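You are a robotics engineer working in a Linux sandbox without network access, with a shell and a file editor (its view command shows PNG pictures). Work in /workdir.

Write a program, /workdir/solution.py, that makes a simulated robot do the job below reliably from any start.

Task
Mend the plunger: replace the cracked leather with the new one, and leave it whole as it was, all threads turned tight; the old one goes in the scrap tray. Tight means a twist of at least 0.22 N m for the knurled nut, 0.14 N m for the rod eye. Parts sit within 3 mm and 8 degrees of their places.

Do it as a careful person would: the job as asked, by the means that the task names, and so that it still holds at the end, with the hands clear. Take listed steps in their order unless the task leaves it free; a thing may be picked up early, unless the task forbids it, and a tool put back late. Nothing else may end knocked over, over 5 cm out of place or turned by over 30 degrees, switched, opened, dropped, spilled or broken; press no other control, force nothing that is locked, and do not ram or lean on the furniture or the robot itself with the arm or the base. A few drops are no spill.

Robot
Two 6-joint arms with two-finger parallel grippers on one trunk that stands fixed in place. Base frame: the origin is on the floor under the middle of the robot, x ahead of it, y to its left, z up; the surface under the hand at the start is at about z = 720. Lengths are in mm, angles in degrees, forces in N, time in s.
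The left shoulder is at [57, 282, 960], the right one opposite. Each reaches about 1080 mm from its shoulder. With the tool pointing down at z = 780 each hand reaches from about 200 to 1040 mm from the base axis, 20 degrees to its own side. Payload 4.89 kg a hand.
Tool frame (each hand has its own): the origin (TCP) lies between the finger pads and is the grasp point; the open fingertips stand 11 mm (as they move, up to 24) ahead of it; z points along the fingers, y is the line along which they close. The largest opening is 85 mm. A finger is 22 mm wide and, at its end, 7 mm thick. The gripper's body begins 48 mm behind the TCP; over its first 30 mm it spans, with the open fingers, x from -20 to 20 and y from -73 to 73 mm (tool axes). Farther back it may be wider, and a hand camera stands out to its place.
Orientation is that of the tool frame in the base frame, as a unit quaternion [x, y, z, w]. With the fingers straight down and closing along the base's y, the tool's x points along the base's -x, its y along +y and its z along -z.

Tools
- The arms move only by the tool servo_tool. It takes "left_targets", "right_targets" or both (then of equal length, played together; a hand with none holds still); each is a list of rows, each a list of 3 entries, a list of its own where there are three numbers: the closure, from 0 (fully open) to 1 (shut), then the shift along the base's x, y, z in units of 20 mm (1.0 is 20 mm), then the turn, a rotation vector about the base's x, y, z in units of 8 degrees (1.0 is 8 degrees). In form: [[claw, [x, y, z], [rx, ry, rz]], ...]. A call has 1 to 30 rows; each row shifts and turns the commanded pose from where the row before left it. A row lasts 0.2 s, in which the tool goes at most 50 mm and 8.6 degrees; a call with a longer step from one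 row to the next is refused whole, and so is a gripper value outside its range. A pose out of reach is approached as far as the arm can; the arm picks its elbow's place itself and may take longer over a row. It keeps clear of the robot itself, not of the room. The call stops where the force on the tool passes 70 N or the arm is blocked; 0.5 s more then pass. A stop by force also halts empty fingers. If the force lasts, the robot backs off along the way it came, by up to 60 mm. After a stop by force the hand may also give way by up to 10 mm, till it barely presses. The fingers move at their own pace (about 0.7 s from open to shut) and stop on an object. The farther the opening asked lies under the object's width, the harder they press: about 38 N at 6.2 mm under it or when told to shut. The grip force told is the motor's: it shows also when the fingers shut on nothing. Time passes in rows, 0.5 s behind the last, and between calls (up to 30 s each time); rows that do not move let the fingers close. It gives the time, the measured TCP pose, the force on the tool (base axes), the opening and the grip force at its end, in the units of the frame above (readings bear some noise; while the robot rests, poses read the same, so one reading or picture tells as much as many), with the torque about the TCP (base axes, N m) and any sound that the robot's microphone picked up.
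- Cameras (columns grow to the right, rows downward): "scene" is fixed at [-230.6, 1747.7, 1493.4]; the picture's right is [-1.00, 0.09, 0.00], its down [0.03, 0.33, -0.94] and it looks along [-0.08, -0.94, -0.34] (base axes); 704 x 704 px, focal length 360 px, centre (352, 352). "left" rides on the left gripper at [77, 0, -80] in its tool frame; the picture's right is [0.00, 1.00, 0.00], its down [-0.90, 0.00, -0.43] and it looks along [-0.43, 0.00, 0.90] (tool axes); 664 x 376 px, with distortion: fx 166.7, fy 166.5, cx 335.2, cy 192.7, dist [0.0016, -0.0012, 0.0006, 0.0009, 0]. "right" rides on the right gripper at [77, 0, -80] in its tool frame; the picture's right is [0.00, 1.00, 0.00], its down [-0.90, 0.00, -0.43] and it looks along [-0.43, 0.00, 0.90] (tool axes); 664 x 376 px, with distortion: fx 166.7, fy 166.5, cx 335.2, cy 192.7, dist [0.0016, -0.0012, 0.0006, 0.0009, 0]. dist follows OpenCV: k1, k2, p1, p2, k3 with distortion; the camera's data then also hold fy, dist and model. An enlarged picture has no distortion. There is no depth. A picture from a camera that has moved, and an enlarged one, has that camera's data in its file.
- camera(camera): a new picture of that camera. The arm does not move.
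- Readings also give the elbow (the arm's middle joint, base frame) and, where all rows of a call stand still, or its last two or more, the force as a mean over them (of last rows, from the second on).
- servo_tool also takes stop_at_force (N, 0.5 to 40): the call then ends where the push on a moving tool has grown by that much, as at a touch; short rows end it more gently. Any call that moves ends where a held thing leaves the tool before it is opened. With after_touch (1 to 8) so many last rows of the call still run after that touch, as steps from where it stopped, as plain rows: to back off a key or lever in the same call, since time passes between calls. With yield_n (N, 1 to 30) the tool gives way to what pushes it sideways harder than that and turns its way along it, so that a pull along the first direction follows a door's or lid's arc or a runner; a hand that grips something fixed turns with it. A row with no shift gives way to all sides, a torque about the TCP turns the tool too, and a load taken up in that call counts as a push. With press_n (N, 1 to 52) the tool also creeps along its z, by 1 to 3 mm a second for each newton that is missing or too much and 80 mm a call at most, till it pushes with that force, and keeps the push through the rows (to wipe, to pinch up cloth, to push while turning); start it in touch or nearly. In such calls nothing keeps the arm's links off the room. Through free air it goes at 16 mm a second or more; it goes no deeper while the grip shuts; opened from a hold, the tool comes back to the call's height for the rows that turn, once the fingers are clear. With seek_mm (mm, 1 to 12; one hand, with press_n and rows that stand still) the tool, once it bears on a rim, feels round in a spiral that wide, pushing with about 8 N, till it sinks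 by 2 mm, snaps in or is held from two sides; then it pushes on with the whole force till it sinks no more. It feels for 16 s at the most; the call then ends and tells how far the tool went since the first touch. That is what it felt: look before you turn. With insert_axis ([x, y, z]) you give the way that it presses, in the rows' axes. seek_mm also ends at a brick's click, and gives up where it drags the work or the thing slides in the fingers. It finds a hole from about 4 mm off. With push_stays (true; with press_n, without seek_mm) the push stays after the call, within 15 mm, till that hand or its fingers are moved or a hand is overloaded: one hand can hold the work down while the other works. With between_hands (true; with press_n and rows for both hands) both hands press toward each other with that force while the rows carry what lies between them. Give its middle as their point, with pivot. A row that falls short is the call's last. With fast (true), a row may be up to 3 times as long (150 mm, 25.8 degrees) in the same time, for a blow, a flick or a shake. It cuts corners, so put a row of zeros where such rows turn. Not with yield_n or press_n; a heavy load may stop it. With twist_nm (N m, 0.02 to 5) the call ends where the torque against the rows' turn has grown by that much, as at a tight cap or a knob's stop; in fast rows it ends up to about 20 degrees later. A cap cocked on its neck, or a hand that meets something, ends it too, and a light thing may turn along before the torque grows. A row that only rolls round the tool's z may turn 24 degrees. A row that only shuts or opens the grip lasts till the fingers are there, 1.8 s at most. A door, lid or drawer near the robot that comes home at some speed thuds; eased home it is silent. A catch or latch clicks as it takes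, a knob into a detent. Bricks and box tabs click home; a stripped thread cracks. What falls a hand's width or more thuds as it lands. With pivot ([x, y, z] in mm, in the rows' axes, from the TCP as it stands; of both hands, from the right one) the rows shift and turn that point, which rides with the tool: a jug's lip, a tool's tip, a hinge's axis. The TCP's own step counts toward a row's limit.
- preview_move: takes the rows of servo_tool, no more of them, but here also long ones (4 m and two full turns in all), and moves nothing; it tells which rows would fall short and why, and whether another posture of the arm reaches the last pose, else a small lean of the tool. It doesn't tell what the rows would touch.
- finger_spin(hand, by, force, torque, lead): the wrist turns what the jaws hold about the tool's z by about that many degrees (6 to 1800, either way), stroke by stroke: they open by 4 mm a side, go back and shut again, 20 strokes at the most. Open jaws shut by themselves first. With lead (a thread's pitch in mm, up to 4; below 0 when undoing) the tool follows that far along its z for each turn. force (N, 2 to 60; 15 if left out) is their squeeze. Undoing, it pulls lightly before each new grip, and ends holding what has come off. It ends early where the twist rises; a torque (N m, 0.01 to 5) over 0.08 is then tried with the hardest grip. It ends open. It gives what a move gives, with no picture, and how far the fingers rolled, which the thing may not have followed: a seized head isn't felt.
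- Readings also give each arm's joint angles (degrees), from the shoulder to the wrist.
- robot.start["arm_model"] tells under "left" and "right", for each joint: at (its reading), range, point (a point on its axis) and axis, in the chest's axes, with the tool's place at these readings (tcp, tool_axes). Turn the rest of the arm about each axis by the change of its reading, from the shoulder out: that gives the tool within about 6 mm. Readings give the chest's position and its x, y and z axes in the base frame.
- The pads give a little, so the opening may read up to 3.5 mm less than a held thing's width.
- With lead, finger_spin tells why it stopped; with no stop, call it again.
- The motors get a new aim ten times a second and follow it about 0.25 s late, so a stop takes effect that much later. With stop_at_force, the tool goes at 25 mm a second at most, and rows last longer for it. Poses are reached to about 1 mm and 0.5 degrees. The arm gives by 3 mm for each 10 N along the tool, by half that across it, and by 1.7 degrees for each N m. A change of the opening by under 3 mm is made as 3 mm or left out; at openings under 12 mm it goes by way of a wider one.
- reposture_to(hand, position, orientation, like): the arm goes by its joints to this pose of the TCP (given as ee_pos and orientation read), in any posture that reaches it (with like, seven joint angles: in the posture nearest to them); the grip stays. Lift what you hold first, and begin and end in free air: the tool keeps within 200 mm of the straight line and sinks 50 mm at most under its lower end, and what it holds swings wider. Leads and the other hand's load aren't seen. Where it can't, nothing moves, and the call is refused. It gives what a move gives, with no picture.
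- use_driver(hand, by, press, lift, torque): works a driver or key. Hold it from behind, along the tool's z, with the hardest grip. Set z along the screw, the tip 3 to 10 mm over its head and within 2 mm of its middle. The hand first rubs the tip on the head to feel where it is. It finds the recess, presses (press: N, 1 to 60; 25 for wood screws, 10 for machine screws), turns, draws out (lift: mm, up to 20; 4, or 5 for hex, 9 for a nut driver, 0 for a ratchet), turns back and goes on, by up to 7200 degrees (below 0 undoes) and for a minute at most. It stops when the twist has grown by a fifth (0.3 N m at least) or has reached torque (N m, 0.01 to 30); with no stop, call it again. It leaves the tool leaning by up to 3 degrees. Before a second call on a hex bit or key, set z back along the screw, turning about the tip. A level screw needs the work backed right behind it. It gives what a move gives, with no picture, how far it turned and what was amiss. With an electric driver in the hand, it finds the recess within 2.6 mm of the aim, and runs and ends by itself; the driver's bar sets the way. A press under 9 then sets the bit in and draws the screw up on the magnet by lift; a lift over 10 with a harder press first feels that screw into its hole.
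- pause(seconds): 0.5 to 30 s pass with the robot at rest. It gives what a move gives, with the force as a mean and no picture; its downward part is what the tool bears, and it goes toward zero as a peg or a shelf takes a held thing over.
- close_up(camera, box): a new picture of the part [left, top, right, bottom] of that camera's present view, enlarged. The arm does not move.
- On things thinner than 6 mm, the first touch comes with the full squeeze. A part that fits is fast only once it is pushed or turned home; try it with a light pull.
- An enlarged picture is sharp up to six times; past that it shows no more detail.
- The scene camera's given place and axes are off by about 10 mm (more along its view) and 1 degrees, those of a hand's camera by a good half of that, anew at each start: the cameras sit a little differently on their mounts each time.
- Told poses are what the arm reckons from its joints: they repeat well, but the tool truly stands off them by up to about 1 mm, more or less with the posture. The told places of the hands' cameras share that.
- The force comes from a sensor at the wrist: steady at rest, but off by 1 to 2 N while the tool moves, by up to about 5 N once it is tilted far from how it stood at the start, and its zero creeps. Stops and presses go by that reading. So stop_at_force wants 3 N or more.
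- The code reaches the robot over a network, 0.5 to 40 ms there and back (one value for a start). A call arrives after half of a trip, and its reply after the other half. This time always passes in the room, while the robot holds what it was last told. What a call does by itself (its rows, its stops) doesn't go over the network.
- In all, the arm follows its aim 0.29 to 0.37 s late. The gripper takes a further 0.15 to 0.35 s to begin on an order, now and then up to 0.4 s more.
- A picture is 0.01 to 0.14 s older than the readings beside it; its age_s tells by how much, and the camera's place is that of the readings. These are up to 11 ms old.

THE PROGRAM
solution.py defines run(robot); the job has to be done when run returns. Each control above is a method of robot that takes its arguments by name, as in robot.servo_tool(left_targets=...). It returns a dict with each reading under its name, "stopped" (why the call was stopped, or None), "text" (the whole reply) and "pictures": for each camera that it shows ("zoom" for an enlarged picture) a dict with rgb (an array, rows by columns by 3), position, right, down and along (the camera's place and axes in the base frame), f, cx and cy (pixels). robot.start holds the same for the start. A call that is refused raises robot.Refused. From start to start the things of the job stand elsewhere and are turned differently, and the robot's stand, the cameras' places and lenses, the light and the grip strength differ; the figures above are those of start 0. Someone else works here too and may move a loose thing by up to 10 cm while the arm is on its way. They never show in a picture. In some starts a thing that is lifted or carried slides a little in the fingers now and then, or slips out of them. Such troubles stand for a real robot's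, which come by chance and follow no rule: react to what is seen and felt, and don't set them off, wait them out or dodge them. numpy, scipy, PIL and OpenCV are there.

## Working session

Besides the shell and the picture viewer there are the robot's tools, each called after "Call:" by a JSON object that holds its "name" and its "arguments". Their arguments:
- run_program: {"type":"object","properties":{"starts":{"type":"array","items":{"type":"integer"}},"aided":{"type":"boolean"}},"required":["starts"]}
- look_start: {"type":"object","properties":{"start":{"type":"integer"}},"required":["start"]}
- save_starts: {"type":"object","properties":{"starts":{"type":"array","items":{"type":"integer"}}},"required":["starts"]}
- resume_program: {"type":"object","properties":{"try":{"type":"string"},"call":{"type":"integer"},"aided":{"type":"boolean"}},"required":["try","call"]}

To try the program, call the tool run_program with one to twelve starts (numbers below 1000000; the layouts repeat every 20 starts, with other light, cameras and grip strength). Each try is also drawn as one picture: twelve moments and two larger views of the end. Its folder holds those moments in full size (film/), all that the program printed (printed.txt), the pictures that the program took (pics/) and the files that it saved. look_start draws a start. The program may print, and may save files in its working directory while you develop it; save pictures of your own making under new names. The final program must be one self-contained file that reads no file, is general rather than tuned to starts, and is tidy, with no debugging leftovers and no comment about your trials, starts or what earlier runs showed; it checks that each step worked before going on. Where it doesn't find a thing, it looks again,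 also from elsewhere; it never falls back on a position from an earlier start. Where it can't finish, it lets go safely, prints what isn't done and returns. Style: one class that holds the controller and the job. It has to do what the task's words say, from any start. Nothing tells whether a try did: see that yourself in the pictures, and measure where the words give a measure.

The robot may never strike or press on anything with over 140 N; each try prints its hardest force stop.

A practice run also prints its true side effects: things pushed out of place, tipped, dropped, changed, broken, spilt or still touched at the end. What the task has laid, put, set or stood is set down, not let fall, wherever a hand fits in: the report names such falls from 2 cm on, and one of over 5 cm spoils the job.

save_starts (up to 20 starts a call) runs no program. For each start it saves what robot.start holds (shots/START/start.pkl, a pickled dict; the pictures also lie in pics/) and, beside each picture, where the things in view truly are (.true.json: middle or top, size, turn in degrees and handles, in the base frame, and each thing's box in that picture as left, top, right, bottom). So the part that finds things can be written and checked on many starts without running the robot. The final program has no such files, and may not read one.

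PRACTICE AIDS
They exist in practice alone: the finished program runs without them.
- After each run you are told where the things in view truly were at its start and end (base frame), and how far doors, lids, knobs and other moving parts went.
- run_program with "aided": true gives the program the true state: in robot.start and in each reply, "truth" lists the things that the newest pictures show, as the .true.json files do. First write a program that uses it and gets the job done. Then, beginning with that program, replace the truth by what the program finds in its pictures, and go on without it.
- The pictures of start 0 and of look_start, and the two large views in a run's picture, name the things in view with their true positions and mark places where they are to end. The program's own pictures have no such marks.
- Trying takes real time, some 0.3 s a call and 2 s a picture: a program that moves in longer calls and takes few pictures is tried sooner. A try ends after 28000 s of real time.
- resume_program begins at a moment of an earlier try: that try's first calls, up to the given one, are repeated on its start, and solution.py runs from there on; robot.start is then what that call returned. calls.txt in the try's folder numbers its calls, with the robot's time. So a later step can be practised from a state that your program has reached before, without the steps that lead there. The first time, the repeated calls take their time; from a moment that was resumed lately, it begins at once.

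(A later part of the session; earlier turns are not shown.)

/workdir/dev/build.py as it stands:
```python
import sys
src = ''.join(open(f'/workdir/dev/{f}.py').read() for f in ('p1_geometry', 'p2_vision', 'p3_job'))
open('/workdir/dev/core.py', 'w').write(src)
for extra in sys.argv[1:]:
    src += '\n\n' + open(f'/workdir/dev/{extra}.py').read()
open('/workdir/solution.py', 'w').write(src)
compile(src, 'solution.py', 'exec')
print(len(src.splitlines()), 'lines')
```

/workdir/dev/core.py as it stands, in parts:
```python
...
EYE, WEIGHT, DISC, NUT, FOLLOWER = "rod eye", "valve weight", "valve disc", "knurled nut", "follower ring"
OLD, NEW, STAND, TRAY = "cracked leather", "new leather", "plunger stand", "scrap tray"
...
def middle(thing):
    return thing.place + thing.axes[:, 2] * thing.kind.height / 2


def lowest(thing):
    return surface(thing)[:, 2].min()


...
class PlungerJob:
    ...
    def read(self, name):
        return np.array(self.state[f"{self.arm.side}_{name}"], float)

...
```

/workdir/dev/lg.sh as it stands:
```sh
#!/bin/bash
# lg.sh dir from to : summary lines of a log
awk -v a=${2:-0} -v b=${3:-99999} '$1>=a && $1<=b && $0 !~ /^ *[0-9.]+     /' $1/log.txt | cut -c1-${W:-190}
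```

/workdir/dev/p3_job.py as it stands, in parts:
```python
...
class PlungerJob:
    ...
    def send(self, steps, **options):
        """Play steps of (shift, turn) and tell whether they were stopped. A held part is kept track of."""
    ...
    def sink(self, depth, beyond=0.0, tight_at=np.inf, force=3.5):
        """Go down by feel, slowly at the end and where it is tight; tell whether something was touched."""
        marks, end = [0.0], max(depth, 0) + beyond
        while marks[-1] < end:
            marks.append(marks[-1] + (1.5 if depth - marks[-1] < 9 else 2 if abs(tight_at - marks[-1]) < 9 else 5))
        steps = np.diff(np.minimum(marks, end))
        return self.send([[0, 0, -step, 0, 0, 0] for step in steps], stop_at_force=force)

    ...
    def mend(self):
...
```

```bash
cd /workdir; cat > dev/lands.py <<'E'
class Lands(Dev):
    """Practice only: parts are let go above their goal, to exercise the recovery."""
    had = None
    def lower(self, spot, on_rod):
        if self.had is None:
            rng = np.random.default_rng(int(self.robot.start["pictures"]["right"]["rgb"].astype(int).sum()))
            self.had = set(); self.which = {OLD, *rng.choice([NEW, FOLLOWER, DISC, WEIGHT, NUT], 3, replace=False).tolist()}
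        name = self.hold.name
        if name in self.which and name not in self.had and (on_rod or name == OLD):
            self.had.add(name); thing = self.things[name]
            if on_rod: self.sink(lowest(thing) - (self.bench + 143), 0, tight_at=lowest(thing) - self.bench - 151)
            log("DROP", name, _f(middle(thing)))
            self.arm.claw = float(np.clip(1 - (self.hold.width + 12) / 85, 0, 1)); self.send([np.zeros(6)])
        return super().lower(spot, on_rod)
def run(robot):
    job = Lands(robot)
    try: job.mend()
    except Exception: _tb.print_exc(file=_sys.stdout)
    log("END")
E
export OMP_NUM_THREADS=1
(SLIP=0.25 MOVE=0.1 timeout 500 python3 dev/mock.py 501 502 503 > /tmp/m1.txt 2>&1 &
SLIP=0.25 MOVE=0.1 timeout 500 python3 dev/mock.py 504 505 506 > /tmp/m2.txt 2>&1 & wait)
grep -h "ok\b\|FAILED\|Giving\|Traceback\|HIT\|FALL\|RAM" /tmp/m1.txt /tmp/m2.txt | cut -c1-170 | head -30
```

```text
START 501 ok t 759 calls 378 pics 121 ring -2 real 67
START 502 ok t 727 calls 356 pics 117 ring -2 real 75
START 503 ok t 735 calls 364 pics 123 ring 178 real 62
START 504 ok t 719 calls 356 pics 114 ring -2 real 70
START 505 ok t 745 calls 372 pics 118 ring -2 real 63
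START 506 ok t 898 calls 426 pics 275 ring 178 real 180
```

```bash
cd /workdir; python3 dev/build.py hooks lands
```

```text
1553 lines
```

Call:
{"name": "run_program", "arguments": {"starts": [9003,9005,9012,9018], "aided": true}}

```text
start 9003: the program ran to its end; ended at 902 s after 531 calls; force stops 0; side effects: none; picture: runs/033_start9003/film.png
truly, at the start (base frame, mm): new leather middle [712.0, 278.0, 740.0], turned 85.0 degrees; follower ring middle [750.0, 70.0, 794.0], turned 90.0 degrees; valve disc middle [750.0, 70.0, 829.0], turned 90.0 degrees; valve weight middle [750.0, 70.0, 844.0], turned 90.0 degrees; knurled nut middle [750.0, 70.0, 816.0], turned 90.0 degrees; rod eye middle [750.0, 70.0, 887.0], turned 90.0 degrees; cracked leather middle [750.0, 70.0, 785.0], turned 90.0 degrees; scrap tin top [658.0, -307.0, 724.0], turned 70.0 degrees; pump leaflet middle [503.0, 374.0, 853.0], turned 89.0 degrees; scrap tray middle [658.0, -307.0, 732.0], turned 70.0 degrees
truly, at the end (base frame, mm): new leather middle [749.0, 69.0, 785.0], turned 83.0 degrees; follower ring middle [750.0, 69.0, 794.0], turned 73.0 degrees; valve disc middle [750.0, 69.0, 829.0], turned 90.0 degrees; valve weight middle [749.0, 69.0, 844.0], turned 89.0 degrees; knurled nut middle [750.0, 69.0, 816.0], turned -59.0 degrees; rod eye middle [750.0, 69.0, 887.0], turned 87.0 degrees; cracked leather middle [657.0, -306.0, 734.0], turned 42.0 degrees; scrap tin top [658.0, -307.0, 724.0], turned 70.0 degrees; pump leaflet middle [503.0, 374.0, 853.0], turned 89.0 degrees
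Trying again: the cracked leather slipped out of the fingers.
Trying again: the follower ring slipped out of the fingers.
Trying again: the knurled nut slipped out of the fingers.
The knurled nut has taken a twist of 0.48 N m.
Trying again: the valve weight slipped out of the fingers.
The rod eye has taken a twist of 0.67 N m.
The plunger is mended, and the old leather lies in the scrap tray.

start 9005: the program ran to its end; ended at 907 s after 520 calls; force stops 0; side effects: none; picture: runs/033_start9005/film.png
truly, at the start (base frame, mm): new leather middle [755.0, -313.0, 740.0], turned -74.0 degrees; follower ring middle [700.0, -120.0, 794.0], turned -90.0 degrees; valve disc middle [700.0, -120.0, 829.0], turned -90.0 degrees; valve weight middle [700.0, -120.0, 844.0], turned -90.0 degrees; rod eye middle [700.0, -120.0, 887.0], turned -90.0 degrees; cracked leather middle [700.0, -120.0, 785.0], turned -90.0 degrees; scrap tin top [771.0, 197.0, 724.0], turned -81.0 degrees
truly, at the end (base frame, mm): new leather middle [700.0, -120.0, 785.0], turned -85.0 degrees; follower ring middle [700.0, -120.0, 794.0], turned -97.0 degrees; valve disc middle [700.0, -120.0, 829.0], turned -87.0 degrees; valve weight middle [700.0, -120.0, 844.0], turned -91.0 degrees; knurled nut middle [700.0, -120.0, 816.0], turned 138.0 degrees; cracked leather middle [770.0, 196.0, 734.0], turned -91.0 degrees; scrap tin top [771.0, 197.0, 724.0], turned -81.0 degrees
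Trying again: the cracked leather slipped out of the fingers.
Trying again: the new leather slipped out of the fingers.
Trying again: the knurled nut slipped out of the fingers.
The knurled nut has taken a twist of 0.54 N m.
Trying again: the valve disc slipped out of the fingers.
The rod eye has taken a twist of 0.65 N m.
The plunger is mended, and the old leather lies in the scrap tray.

start 9012: the program ran to its end; ended at 947 s after 533 calls; force stops 0; side effects: none; picture: runs/033_start9012/film.png
truly, at the start (base frame, mm): new leather middle [692.0, -312.0, 740.0], turned -91.0 degrees; follower ring middle [650.0, -70.0, 794.0], turned -90.0 degrees; valve disc middle [650.0, -70.0, 829.0], turned -90.0 degrees; valve weight middle [650.0, -70.0, 844.0], turned -90.0 degrees; knurled nut middle [650.0, -70.0, 816.0], turned -90.0 degrees; rod eye middle [650.0, -70.0, 887.0], turned -90.0 degrees; cracked leather middle [650.0, -70.0, 785.0], turned -90.0 degrees; scrap tin top [713.0, 279.0, 724.0], turned -118.0 degrees; plunger stand middle [650.0, -70.0, 797.0], turned -90.0 degrees; scrap tray middle [713.0, 279.0, 732.0], turned -118.0 degrees; leather board middle [692.0, -312.0, 725.0], turned -91.0 degrees
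truly, at the end (base frame, mm): new leather middle [650.0, -69.0, 785.0], turned -87.0 degrees; follower ring middle [650.0, -70.0, 794.0], turned -87.0 degrees; valve disc middle [650.0, -69.0, 829.0], turned -90.0 degrees; valve weight middle [650.0, -69.0, 844.0], turned -91.0 degrees; knurled nut middle [650.0, -70.0, 816.0], turned 65.0 degrees; rod eye middle [650.0, -70.0, 887.0], turned -91.0 degrees; cracked leather middle [712.0, 278.0, 734.0], turned -76.0 degrees; scrap tin top [713.0, 279.0, 724.0], turned -118.0 degrees
truly, parts that move: cream market box lid flap turns from 90 (shut) to 0 (open) degrees: 0 at the start, 0 to 0 on the way, 0 at the end
Trying again: the cracked leather slipped out of the fingers.
Trying again: the new leather slipped out of the fingers.
Trying again: the follower ring is not where it was seen.
Trying again: the follower ring is not where it was seen.
Trying again: the follower ring slipped out of the fingers.
The knurled nut has taken a twist of 0.59 N m.
Trying again: the valve weight slipped out of the fingers.
The rod eye has taken a twist of 0.58 N m.
The plunger is mended, and the old leather lies in the scrap tray.

start 9018: the program ran to its end; ended at 1015 s after 566 calls; force stops 0; side effects: none; picture: runs/033_start9018/film.png
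truly, at the start (base frame, mm): new leather middle [722.0, -160.0, 740.0], turned -100.0 degrees; follower ring middle [700.0, 30.0, 794.0], turned -90.0 degrees; valve disc middle [700.0, 30.0, 829.0], turned -90.0 degrees; valve weight middle [700.0, 30.0, 844.0], turned -90.0 degrees; knurled nut middle [700.0, 30.0, 816.0], turned -90.0 degrees; rod eye middle [700.0, 30.0, 887.0], turned -90.0 degrees; cracked leather middle [700.0, 30.0, 785.0], turned -90.0 degrees; scrap tin top [749.0, 363.0, 724.0], turned -100.0 degrees; scrap tray middle [749.0, 363.0, 732.0], turned -100.0 degrees
truly, at the end (base frame, mm): new leather middle [700.0, 30.0, 785.0], turned -107.0 degrees; follower ring middle [701.0, 30.0, 794.0], turned -98.0 degrees; valve disc middle [700.0, 31.0, 829.0], turned -84.0 degrees; valve weight middle [700.0, 30.0, 844.0], turned -90.0 degrees; knurled nut middle [700.0, 30.0, 816.0], turned 150.0 degrees; rod eye middle [700.0, 30.0, 887.0], turned -92.0 degrees; cracked leather middle [749.0, 362.0, 734.0], turned -77.0 degrees; scrap tin top [749.0, 363.0, 724.0], turned -100.0 degrees
truly, parts that move: cream market box lid flap turns from 90 (shut) to 0 (open) degrees: 0 at the start, 0 to 0 on the way, 0 at the end
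Trying again: the cracked leather slipped out of the fingers.
Trying again: the new leather slipped out of the fingers.
Trying again: the knurled nut slipped out of the fingers.
Trying again: the knurled nut slipped out of the fingers.
The knurled nut has taken a twist of 0.64 N m.
Trying again: the valve disc slipped out of the fingers.
The rod eye has taken a twist of 0.71 N m.
The plunger is mended, and the old leather lies in the scrap tray.
```

View /workdir/runs/033_start9005/film.png

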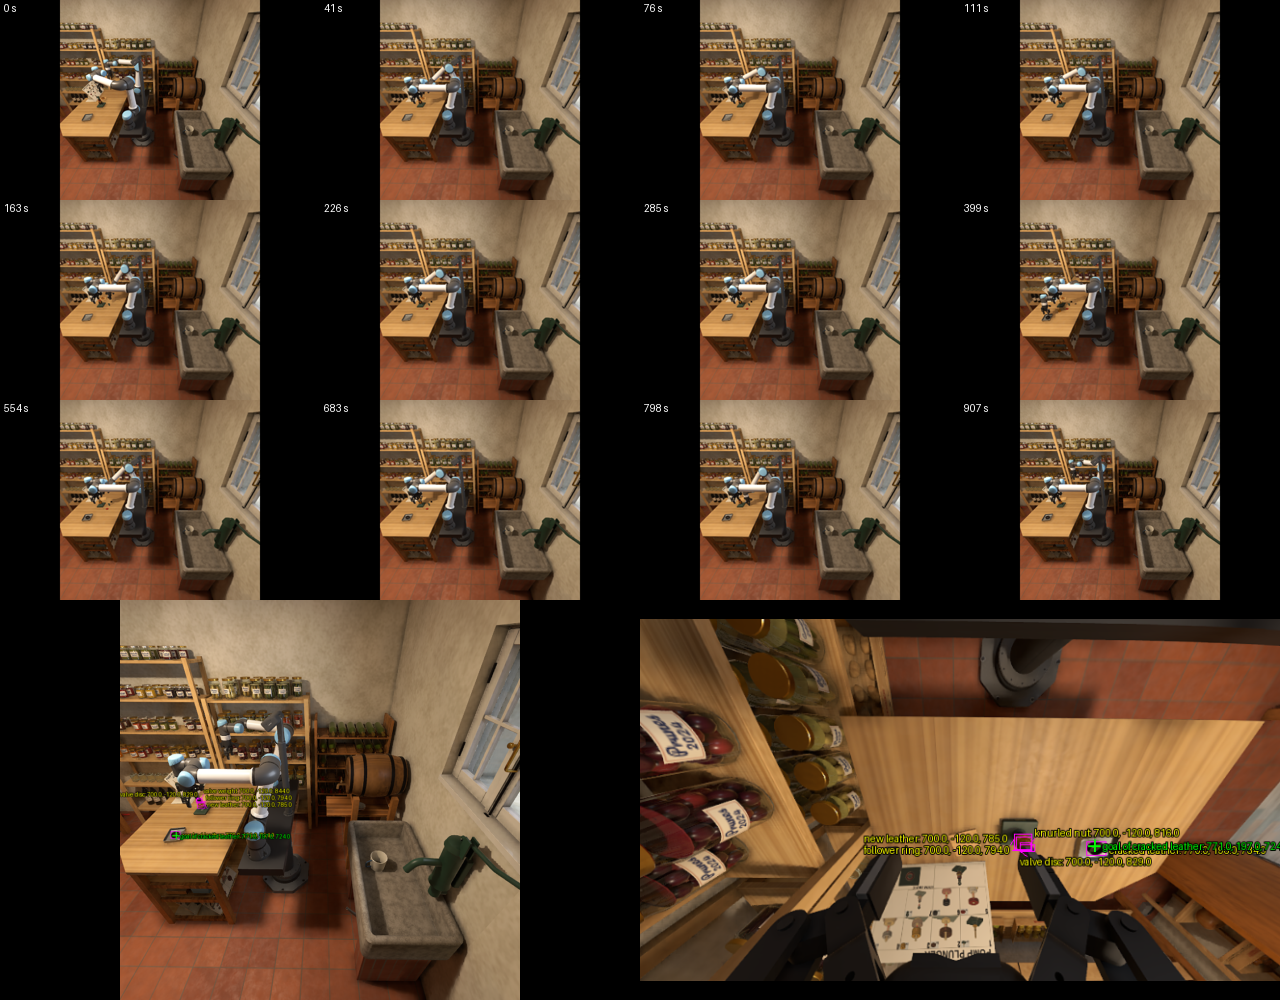

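```bash
cd /workdir; python3 dev/build.py; grep -n "TROUBLE\|DROP\|TRUTH" runs/033_start9012/log.txt | cut -c1-200; echo; grep -n "TROUBLE\|DROP\|TRUTH" runs/033_start9018/log.txt | cut -c1-200; echo; tail -40 runs/033_start9005/log.txt | grep -v "^ *[0-9.]*     " | cut -c1-170
```

```text
1448 lines
81: 154.0 TRUTH MOVED valve weight [650.0, -70.0, 844.0] -> [650.0, -69.0, 893.0] tilt 0
101: 182.3 TRUTH MOVED valve disc [650.0, -69.0, 829.0] -> [650.0, -69.0, 890.0] tilt 1
175: 330.2 TRUTH MOVED follower ring [650.0, -69.0, 794.0] -> [650.0, -69.0, 900.0] tilt 0
196: 365.7 TRUTH MOVED cracked leather [650.0, -68.0, 785.0] -> [650.0, -68.0, 895.0] tilt 0
204: 373.5 DROP cracked leather [713.1, 280.1, 791.5]
206: 374.8 TROUBLE the cracked leather slipped out of the fingers [('cracked leather', [710.0, 280.0, 734.0], 0)]
222: 407.8 TRUTH MOVED cracked leather [709.0, 280.0, 734.0] -> [709.0, 281.0, 781.0] tilt 0
246: 437.7 TRUTH MOVED new leather [692.0, -312.0, 740.0] -> [693.0, -312.0, 751.0] tilt 0
254: 448.2 DROP new leather [650.6, -68.9, 874.1]
256: 449.4 TROUBLE the new leather slipped out of the fingers [('new leather', [650.0, -70.0, 785.0], 0)]
269: 476.4 TRUTH MOVED new leather [650.0, -70.0, 785.0] -> [650.0, -69.0, 894.0] tilt 0
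286: 505.9 TRUTH MOVED follower ring [610.0, 90.0, 735.0] -> [629.0, 152.0, 735.0] tilt 0
288: 505.9 TRUTH MOVED follower ring [629.0, 152.0, 735.0] -> [632.0, 159.0, 735.0] tilt 0
290: 505.9 TROUBLE the follower ring is not where it was seen [('follower ring', [632.0, 159.0, 735.0], 0)]
291: 506.9 TRUTH MOVED follower ring [632.0, 159.0, 735.0] -> [634.0, 167.0, 735.0] tilt 0
308: 526.8 TROUBLE the follower ring is not where it was seen [('follower ring', [634.0, 167.0, 735.0], 0)]
320: 544.1 TRUTH MOVED follower ring [634.0, 168.0, 735.0] -> [634.0, 168.0, 747.0] tilt 0
328: 553.5 DROP follower ring [650.8, -69.0, 877.8]
330: 555.0 TROUBLE the follower ring slipped out of the fingers [('follower ring', [650.0, -70.0, 794.0], 0)]
343: 582.9 TRUTH MOVED follower ring [650.0, -70.0, 794.0] -> [650.0, -70.0, 899.0] tilt 0
365: 614.5 TRUTH MOVED knurled nut [411.0, -89.0, 727.0] -> [410.0, -89.0, 739.0] tilt 0
435: 749.9 TRUTH MOVED valve disc [510.0, 32.0, 726.0] -> [510.0, 32.0, 738.0] tilt 0
457: 780.7 TRUTH MOVED valve weight [510.0, -168.0, 729.0] -> [510.0, -168.0, 740.0] tilt 0
464: 788.9 DROP valve weight [650.5, -68.7, 872.1]
466: 789.9 TROUBLE the valve weight slipped out of the fingers [('valve weight', [650.0, -69.0, 844.0], 0)]
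479: 813.3 TRUTH MOVED valve weight [650.0, -69.0, 844.0] -> [650.0, -69.0, 893.0] tilt 0
500: 837.2 TRUTH MOVED rod eye [510.0, -67.0, 746.0] -> [510.0, -68.0, 758.0] tilt 1

86: 167.0 TRUTH MOVED valve weight [700.0, 30.0, 844.0] -> [700.0, 30.0, 893.0] tilt 0
106: 195.3 TRUTH MOVED valve disc [700.0, 30.0, 829.0] -> [700.0, 30.0, 890.0] tilt 0
180: 341.3 TRUTH MOVED follower ring [700.0, 31.0, 794.0] -> [700.0, 30.0, 899.0] tilt 0
201: 376.1 TRUTH MOVED cracked leather [700.0, 30.0, 785.0] -> [700.0, 31.0, 894.0] tilt 0
209: 383.8 DROP cracked leather [748.8, 362.0, 792.5]
211: 385.5 TROUBLE the cracked leather slipped out of the fingers [('cracked leather', [747.0, 363.0, 734.0], 0)]
258: 494.0 TRUTH MOVED cracked leather [746.0, 363.0, 734.0] -> [747.0, 363.0, 780.0] tilt 0
282: 526.0 TRUTH MOVED new leather [723.0, -160.0, 740.0] -> [722.0, -160.0, 751.0] tilt 0
290: 535.0 DROP new leather [700.2, 30.5, 872.1]
292: 536.2 TROUBLE the new leather slipped out of the fingers [('new leather', [700.0, 30.0, 785.0], 0)]
306: 563.3 TRUTH MOVED new leather [700.0, 30.0, 785.0] -> [700.0, 30.0, 894.0] tilt 0
329: 600.7 TRUTH MOVED follower ring [661.0, 191.0, 735.0] -> [660.0, 191.0, 747.0] tilt 0
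352: 632.6 TRUTH MOVED knurled nut [460.0, 10.0, 727.0] -> [460.0, 10.0, 739.0] tilt 0
355: 634.3 TROUBLE the knurled nut slipped out of the fingers [('knurled nut', [460.0, 9.0, 727.0], 0)]
367: 653.1 TRUTH MOVED knurled nut [460.0, 9.0, 727.0] -> [460.0, 9.0, 739.0] tilt 0
374: 661.7 DROP knurled nut [700.1, 30.8, 870.4]
376: 663.0 TROUBLE the knurled nut slipped out of the fingers [('knurled nut', [700.0, 30.0, 828.0], 0)]
458: 819.6 TRUTH MOVED valve disc [559.0, -68.0, 726.0] -> [559.0, -68.0, 738.0] tilt 0
465: 828.5 DROP valve disc [700.5, 29.9, 869.5]
467: 829.8 TROUBLE the valve disc slipped out of the fingers [('valve disc', [700.0, 30.0, 829.0], 0)]
480: 848.3 TRUTH MOVED valve disc [700.0, 30.0, 829.0] -> [700.0, 31.0, 890.0] tilt 0
499: 874.3 TRUTH MOVED valve weight [560.0, 131.0, 729.0] -> [560.0, 131.0, 741.0] tilt 0
519: 901.2 TRUTH MOVED rod eye [561.0, 31.0, 746.0] -> [560.0, 31.0, 757.0] tilt 0

 901.6 RELEASED rod eye err [-0.4, 0.1, 0.2] slant 0.0/0
 904.6   guess plunger stand #100 n 1 score [0.65] colour 0.97 err [-1.7, 0.2, 0.0] slant 0.0/0 OK cpu 0.1
 904.6   guess rod eye #101 n 12 score [0.74, 0.74, 0.74] colour 0.81 err [-0.8, 0.3, 0.6] slant 0.0/0 OK cpu 0.3
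 904.6   guess scrap tray #102 n 1 score [0.73] colour 0.86 err [-2.7, -0.0, 0.5] slant 0.0/0 OK cpu 0.0
 904.6   guess cracked leather #103 n 1 score [0.73] colour 0.59 err [-2.2, 1.2, 0.0] slant 0.0/0 OK cpu 0.0
 907.5 END
```

```bash
cd /workdir; W=170 dev/lg.sh runs/033_start9012 495 545; echo; W=170 dev/lg.sh runs/033_start9018 380 500
```

```text
 498.4 RELEASED new leather err [0.7, -0.3, -1.0] slant 0.2/0
 500.2   guess plunger stand #64 n 1 score [0.73] colour 1.00 err [0.3, 1.2, 0.0] slant 0.0/0 OK cpu 0.1
 500.2   guess new leather #65 n 9 score [0.74, 0.73, 0.46] colour 0.96 err [0.5, 0.6, -0.1] slant 0.0/0 OK cpu 0.3
 500.2   guess follower ring #66 n 1 score [0.73] colour 0.93 err [1.1, 1.8, 0.0] slant 0.0/0 OK cpu 0.0
 500.2 PLAN follower ring rod ('right', [0.26, -0.12, -35.0, -35.0]) cpu 3.5
 505.9 TRUTH MOVED follower ring [610.0, 90.0, 735.0] -> [629.0, 152.0, 735.0] tilt 0
 505.9 TRUTH MOVED follower ring [629.0, 152.0, 735.0] -> [632.0, 159.0, 735.0] tilt 0
 505.9   guess follower ring #67 n 1 score [0.1] colour 0.13 err [-20.9, -67.2, 0.0] slant 0.0/0 REJECTED cpu 0.1
 505.9 TROUBLE the follower ring is not where it was seen [('follower ring', [632.0, 159.0, 735.0], 0)]
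 506.9 TRUTH MOVED follower ring [632.0, 159.0, 735.0] -> [634.0, 167.0, 735.0] tilt 0
 508.1   guess follower ring #68 n 1 score [0.14] colour 0.13 err [-35.1, -82.5, 0.0] slant 0.0/0 REJECTED cpu 0.0
 509.7   guess follower ring #69 n 1 score [0.07] colour 0.09 err [-34.7, -81.4, 0.0] slant 0.0/0 REJECTED cpu 0.0
 509.7   guess follower ring #70 n 9 score [0.79, 0.57, 0.48] colour 0.69 err [0.6, 1.3, 0.0] slant 0.0/0 OK cpu 0.3
 513.4   guess follower ring #71 n 10 score [0.42, 0.38, 0.35] colour 0.32 err [-5.7, -6.9, 8.0] slant 90.0/0 REJECTED cpu 0.6
 517.1   guess follower ring #72 n 1 score [0.07] colour 0.08 err [-25.6, -80.9, 0.0] slant 0.0/0 REJECTED cpu 0.0
 517.1   guess follower ring #73 n 9 score [0.79, 0.45, 0.43] colour 0.29 err [0.9, 1.1, 0.0] slant 0.0/0 OK cpu 0.4
 520.9   guess follower ring #74 n 10 score [0.75, 0.75, 0.4] colour 0.44 err [0.8, 1.2, 0.0] slant 0.0/0 OK cpu 0.6
 520.9 PLAN follower ring rod ('right', [0.27, -89.95, 35.0, 35.0]) cpu 3.3
 526.8   guess follower ring #75 n 1 score [0.0] colour 0.00 err [0.7, 1.3, 0.0] slant 0.0/0 REJECTED cpu 0.0
 526.8 TROUBLE the follower ring is not where it was seen [('follower ring', [634.0, 167.0, 735.0], 0)]
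 528.8   guess follower ring #76 n 1 score [0.0] colour 0.00 err [0.4, 1.1, 0.0] slant 0.0/0 REJECTED cpu 0.0
 532.2   guess follower ring #77 n 1 score [0.77] colour 0.97 err [0.2, 1.2, 0.0] slant 0.0/0 OK cpu 0.0
 532.2 PLAN follower ring rod ('right', [0.26, -0.02, -35.0, -35.0]) cpu 3.3
 537.1   guess follower ring #78 n 1 score [0.77] colour 0.30 err [0.1, 1.3, 0.0] slant 0.0/0 OK cpu 0.1
 544.1 TRUTH MOVED follower ring [634.0, 168.0, 735.0] -> [634.0, 168.0, 747.0] tilt 0

 382.0   guess scrap tray #55 n 1 score [0.73] colour 0.94 err [-0.8, -0.7, 0.5] slant 0.0/0 OK cpu 0.1
 383.8 DROP cracked leather [748.8, 362.0, 792.5]
 385.5 TROUBLE the cracked leather slipped out of the fingers [('cracked leather', [747.0, 363.0, 734.0], 0)]
 387.4   guess scrap tray #56 n 1 score [0.78] colour 0.82 err [-0.6, -0.5, 0.5] slant 0.0/0 OK cpu 0.1
 391.5   guess cracked leather #57 n 107 score [0.77, 0.52, 0.51] colour 0.91 err [-1.2, 1.1, 0.0] slant 0.0/0 OK cpu 4.9
 398.1   guess cracked leather #58 n 17 score [0.46, 0.45, 0.44] colour 0.90 err [-488.6, -399.2, 15.0] slant 90.0/0 REJECTED cpu 0.7
 398.1   guess cracked leather #59 n 107 score [0.22, 0.22, 0.2] colour 0.23 err [-210.2, -234.1, 15.0] slant 90.0/0 REJECTED cpu 3.3
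 398.1   guess cracked leather #60 n 17 score [0.44, 0.43, 0.43] colour 0.65 err [-436.9, -334.6, 15.0] slant 90.0/0 REJECTED cpu 0.7
 398.1   guess cracked leather #61 n 17 score [0.4, 0.36, 0.35] colour 0.15 err [-433.0, -586.0, 15.2] slant 84.2/0 REJECTED cpu 0.5
 405.7   guess cracked leather #62 n 107 score [0.27, 0.25, 0.25] colour 0.18 err [-186.2, -238.3, 12.3] slant 140.0/0 REJECTED cpu 3.2
 405.7   guess cracked leather #63 n 107 score [0.26, 0.25, 0.22] colour 0.18 err [-44.3, -339.1, 57.1] slant 90.0/0 REJECTED cpu 3.8
 405.7   guess cracked leather #64 n 107 score [0.32, 0.32, 0.3] colour 0.28 err [-204.9, -361.9, 13.6] slant 60.0/0 REJECTED cpu 3.8
 418.1   guess cracked leather #65 n 17 score [0.47, 0.46, 0.46] colour 0.96 err [-476.2, -550.0, 15.0] slant 90.0/0 REJECTED cpu 0.7
 418.1   guess cracked leather #66 n 107 score [0.27, 0.26, 0.25] colour 0.14 err [-194.1, -236.7, 12.3] slant 140.0/0 REJECTED cpu 3.4
 418.1   guess cracked leather #67 n 107 score [0.31, 0.28, 0.26] colour 0.47 err [-195.4, -341.0, 15.0] slant 90.0/0 REJECTED cpu 3.7
 429.8   guess cracked leather #68 n 17 score [0.54, 0.54, 0.32] colour 0.88 err [-476.7, -266.3, 15.0] slant 90.0/0 OK cpu 0.6
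 429.8   guess cracked leather #69 n 17 score [0.5, 0.49, 0.34] colour 0.52 err [-440.2, -331.6, 15.0] slant 90.0/0 REJECTED cpu 0.6
 429.8   guess cracked leather #70 n 107 score [0.23, 0.2, 0.19] colour 0.24 err [-180.0, -230.9, 6.1] slant 158.0/0 REJECTED cpu 3.3
 437.3   guess cracked leather #71 n 18 score [0.17, 0.17, 0.13] colour 0.12 err [-469.5, -265.7, 15.0] slant 90.0/0 REJECTED cpu 0.7
 458.2   fit calibrate plunger stand 0.71 moved [0.5, 0.1, -0.3] err [0.0, 0.3, -0.3] slant 0.0/0 [2.4184, 2.0712, 0.0672, -0.0025, 0.0109, 0.0127]
 458.2   fit calibrate plunger stand 0.46 moved [0.0, 0.0, 0.0] err [0.0, 0.3, -0.3] slant 0.0/0 [2.4184, 2.0712, 0.0672, -0.0025, 0.0109, 0.0127]
 458.2   fit calibrate plunger stand 0.71 moved [0.0, -0.0, 0.1] err [0.0, 0.3, -0.2] slant 0.0/0 [2.409, 2.3341, 0.3907, -0.0016, 0.011, 0.0148]
 458.2   fit calibrate plunger stand 0.7 moved [-0.0, -0.1, 0.2] err [0.0, 0.2, 0.0] slant 0.0/0 [2.5336, 2.4415, 0.379, -0.0015, 0.0104, 0.0163]
 458.2   fit calibrate plunger stand 0.71 moved [0.0, 0.0, 0.0] err [0.0, 0.2, 0.0] slant 0.0/0 [2.5586, 2.4016, 0.5076, -0.0016, 0.0103, 0.0164]
 461.5   guess cracked leather #92 n 107 score [0.76, 0.53, 0.52] colour 0.76 err [0.4, 0.5, 0.0] slant 0.0/0 OK cpu 5.9
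 470.5   guess cracked leather #93 n 108 score [0.65, 0.65, 0.43] colour 0.81 err [-0.2, 0.7, 0.0] slant 0.0/0 OK cpu 9.1
 470.5 PLAN cracked leather scrap tray ('left', [0.59, 92.25, 0.0, 0.0]) cpu 1.5
 470.5 PLAN cracked leather scrap tray ('left', [0.59, 92.25, 0.0, 0.0]) cpu 1.5
 483.8   guess cracked leather #94 n 1 score [0.76] colour 0.96 err [-0.4, 0.8, 0.0] slant 0.0/0 OK cpu 0.1
 494.0 TRUTH MOVED cracked leather [746.0, 363.0, 734.0] -> [747.0, 363.0, 780.0] tilt 0
 495.0   guess scrap tray #95 n 1 score [0.68] colour 0.56 err [0.0, -0.2, 0.5] slant 0.0/0 OK cpu 0.0
```

```bash
cd /workdir; python3 dev/build.py; cmp dev/core.py solution.py && echo clean
awk 'length>120{print FILENAME": "FNR": "length}' solution.py
python3 - <<'E'
import ast,re,collections
src=open('/workdir/solution.py').read(); t=ast.parse(src)
words=collections.Counter(re.findall(r'[A-Za-z_]\w*',src))
names=set()
for n in ast.walk(t):
    if isinstance(n,(ast.FunctionDef,ast.ClassDef)): names.add(n.name)
    if isinstance(n,ast.Name) and isinstance(n.ctx,ast.Store): names.add(n.id)
    if isinstance(n,ast.Attribute) and isinstance(n.ctx,ast.Store): names.add(n.attr)
    if isinstance(n,ast.arg): names.add(n.arg)
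    if isinstance(n,ast.alias): names.add(n.asname or n.name)
print('used once:',[n for n in names if words[n]<2])
for f in ast.walk(t):
    if isinstance(f,ast.FunctionDef):
        st={n.id for n in ast.walk(f) if isinstance(n,ast.Name) and isinstance(n.ctx,ast.Store)}|{a.arg for a in f.args.args}
        ld={n.id for n in ast.walk(f) if isinstance(n,ast.Name) and isinstance(n.ctx,ast.Load)}
        u=st-ld-{'_','self'}
        if u: print(f.name,u)
print('classes',[n.name for n in t.body if isinstance(n,ast.ClassDef)])
E
grep -n "open(\|truth\|pickle\|import os\|debug\|TODO" solution.py; grep -n "#" solution.py
```

```text
1448 lines
clean
used once: ['__init__']
classes ['PlungerJob']
65:# ---------------------------------------------------------------- shapes
225:# ---------------------------------------------------------------- arms
306:# ---------------------------------------------------------------- pictures
528:# ---------------------------------------------------------------- the job
561:    # ------------------------------------------------------------ readings and moves
696:    # ------------------------------------------------------------ room to move
761:    # ------------------------------------------------------------ seeing
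1031:    # ------------------------------------------------------------ choosing grips
1135:    # ------------------------------------------------------------ threads
1244:    # ------------------------------------------------------------ taking and putting
1413:    # ------------------------------------------------------------ the whole
```

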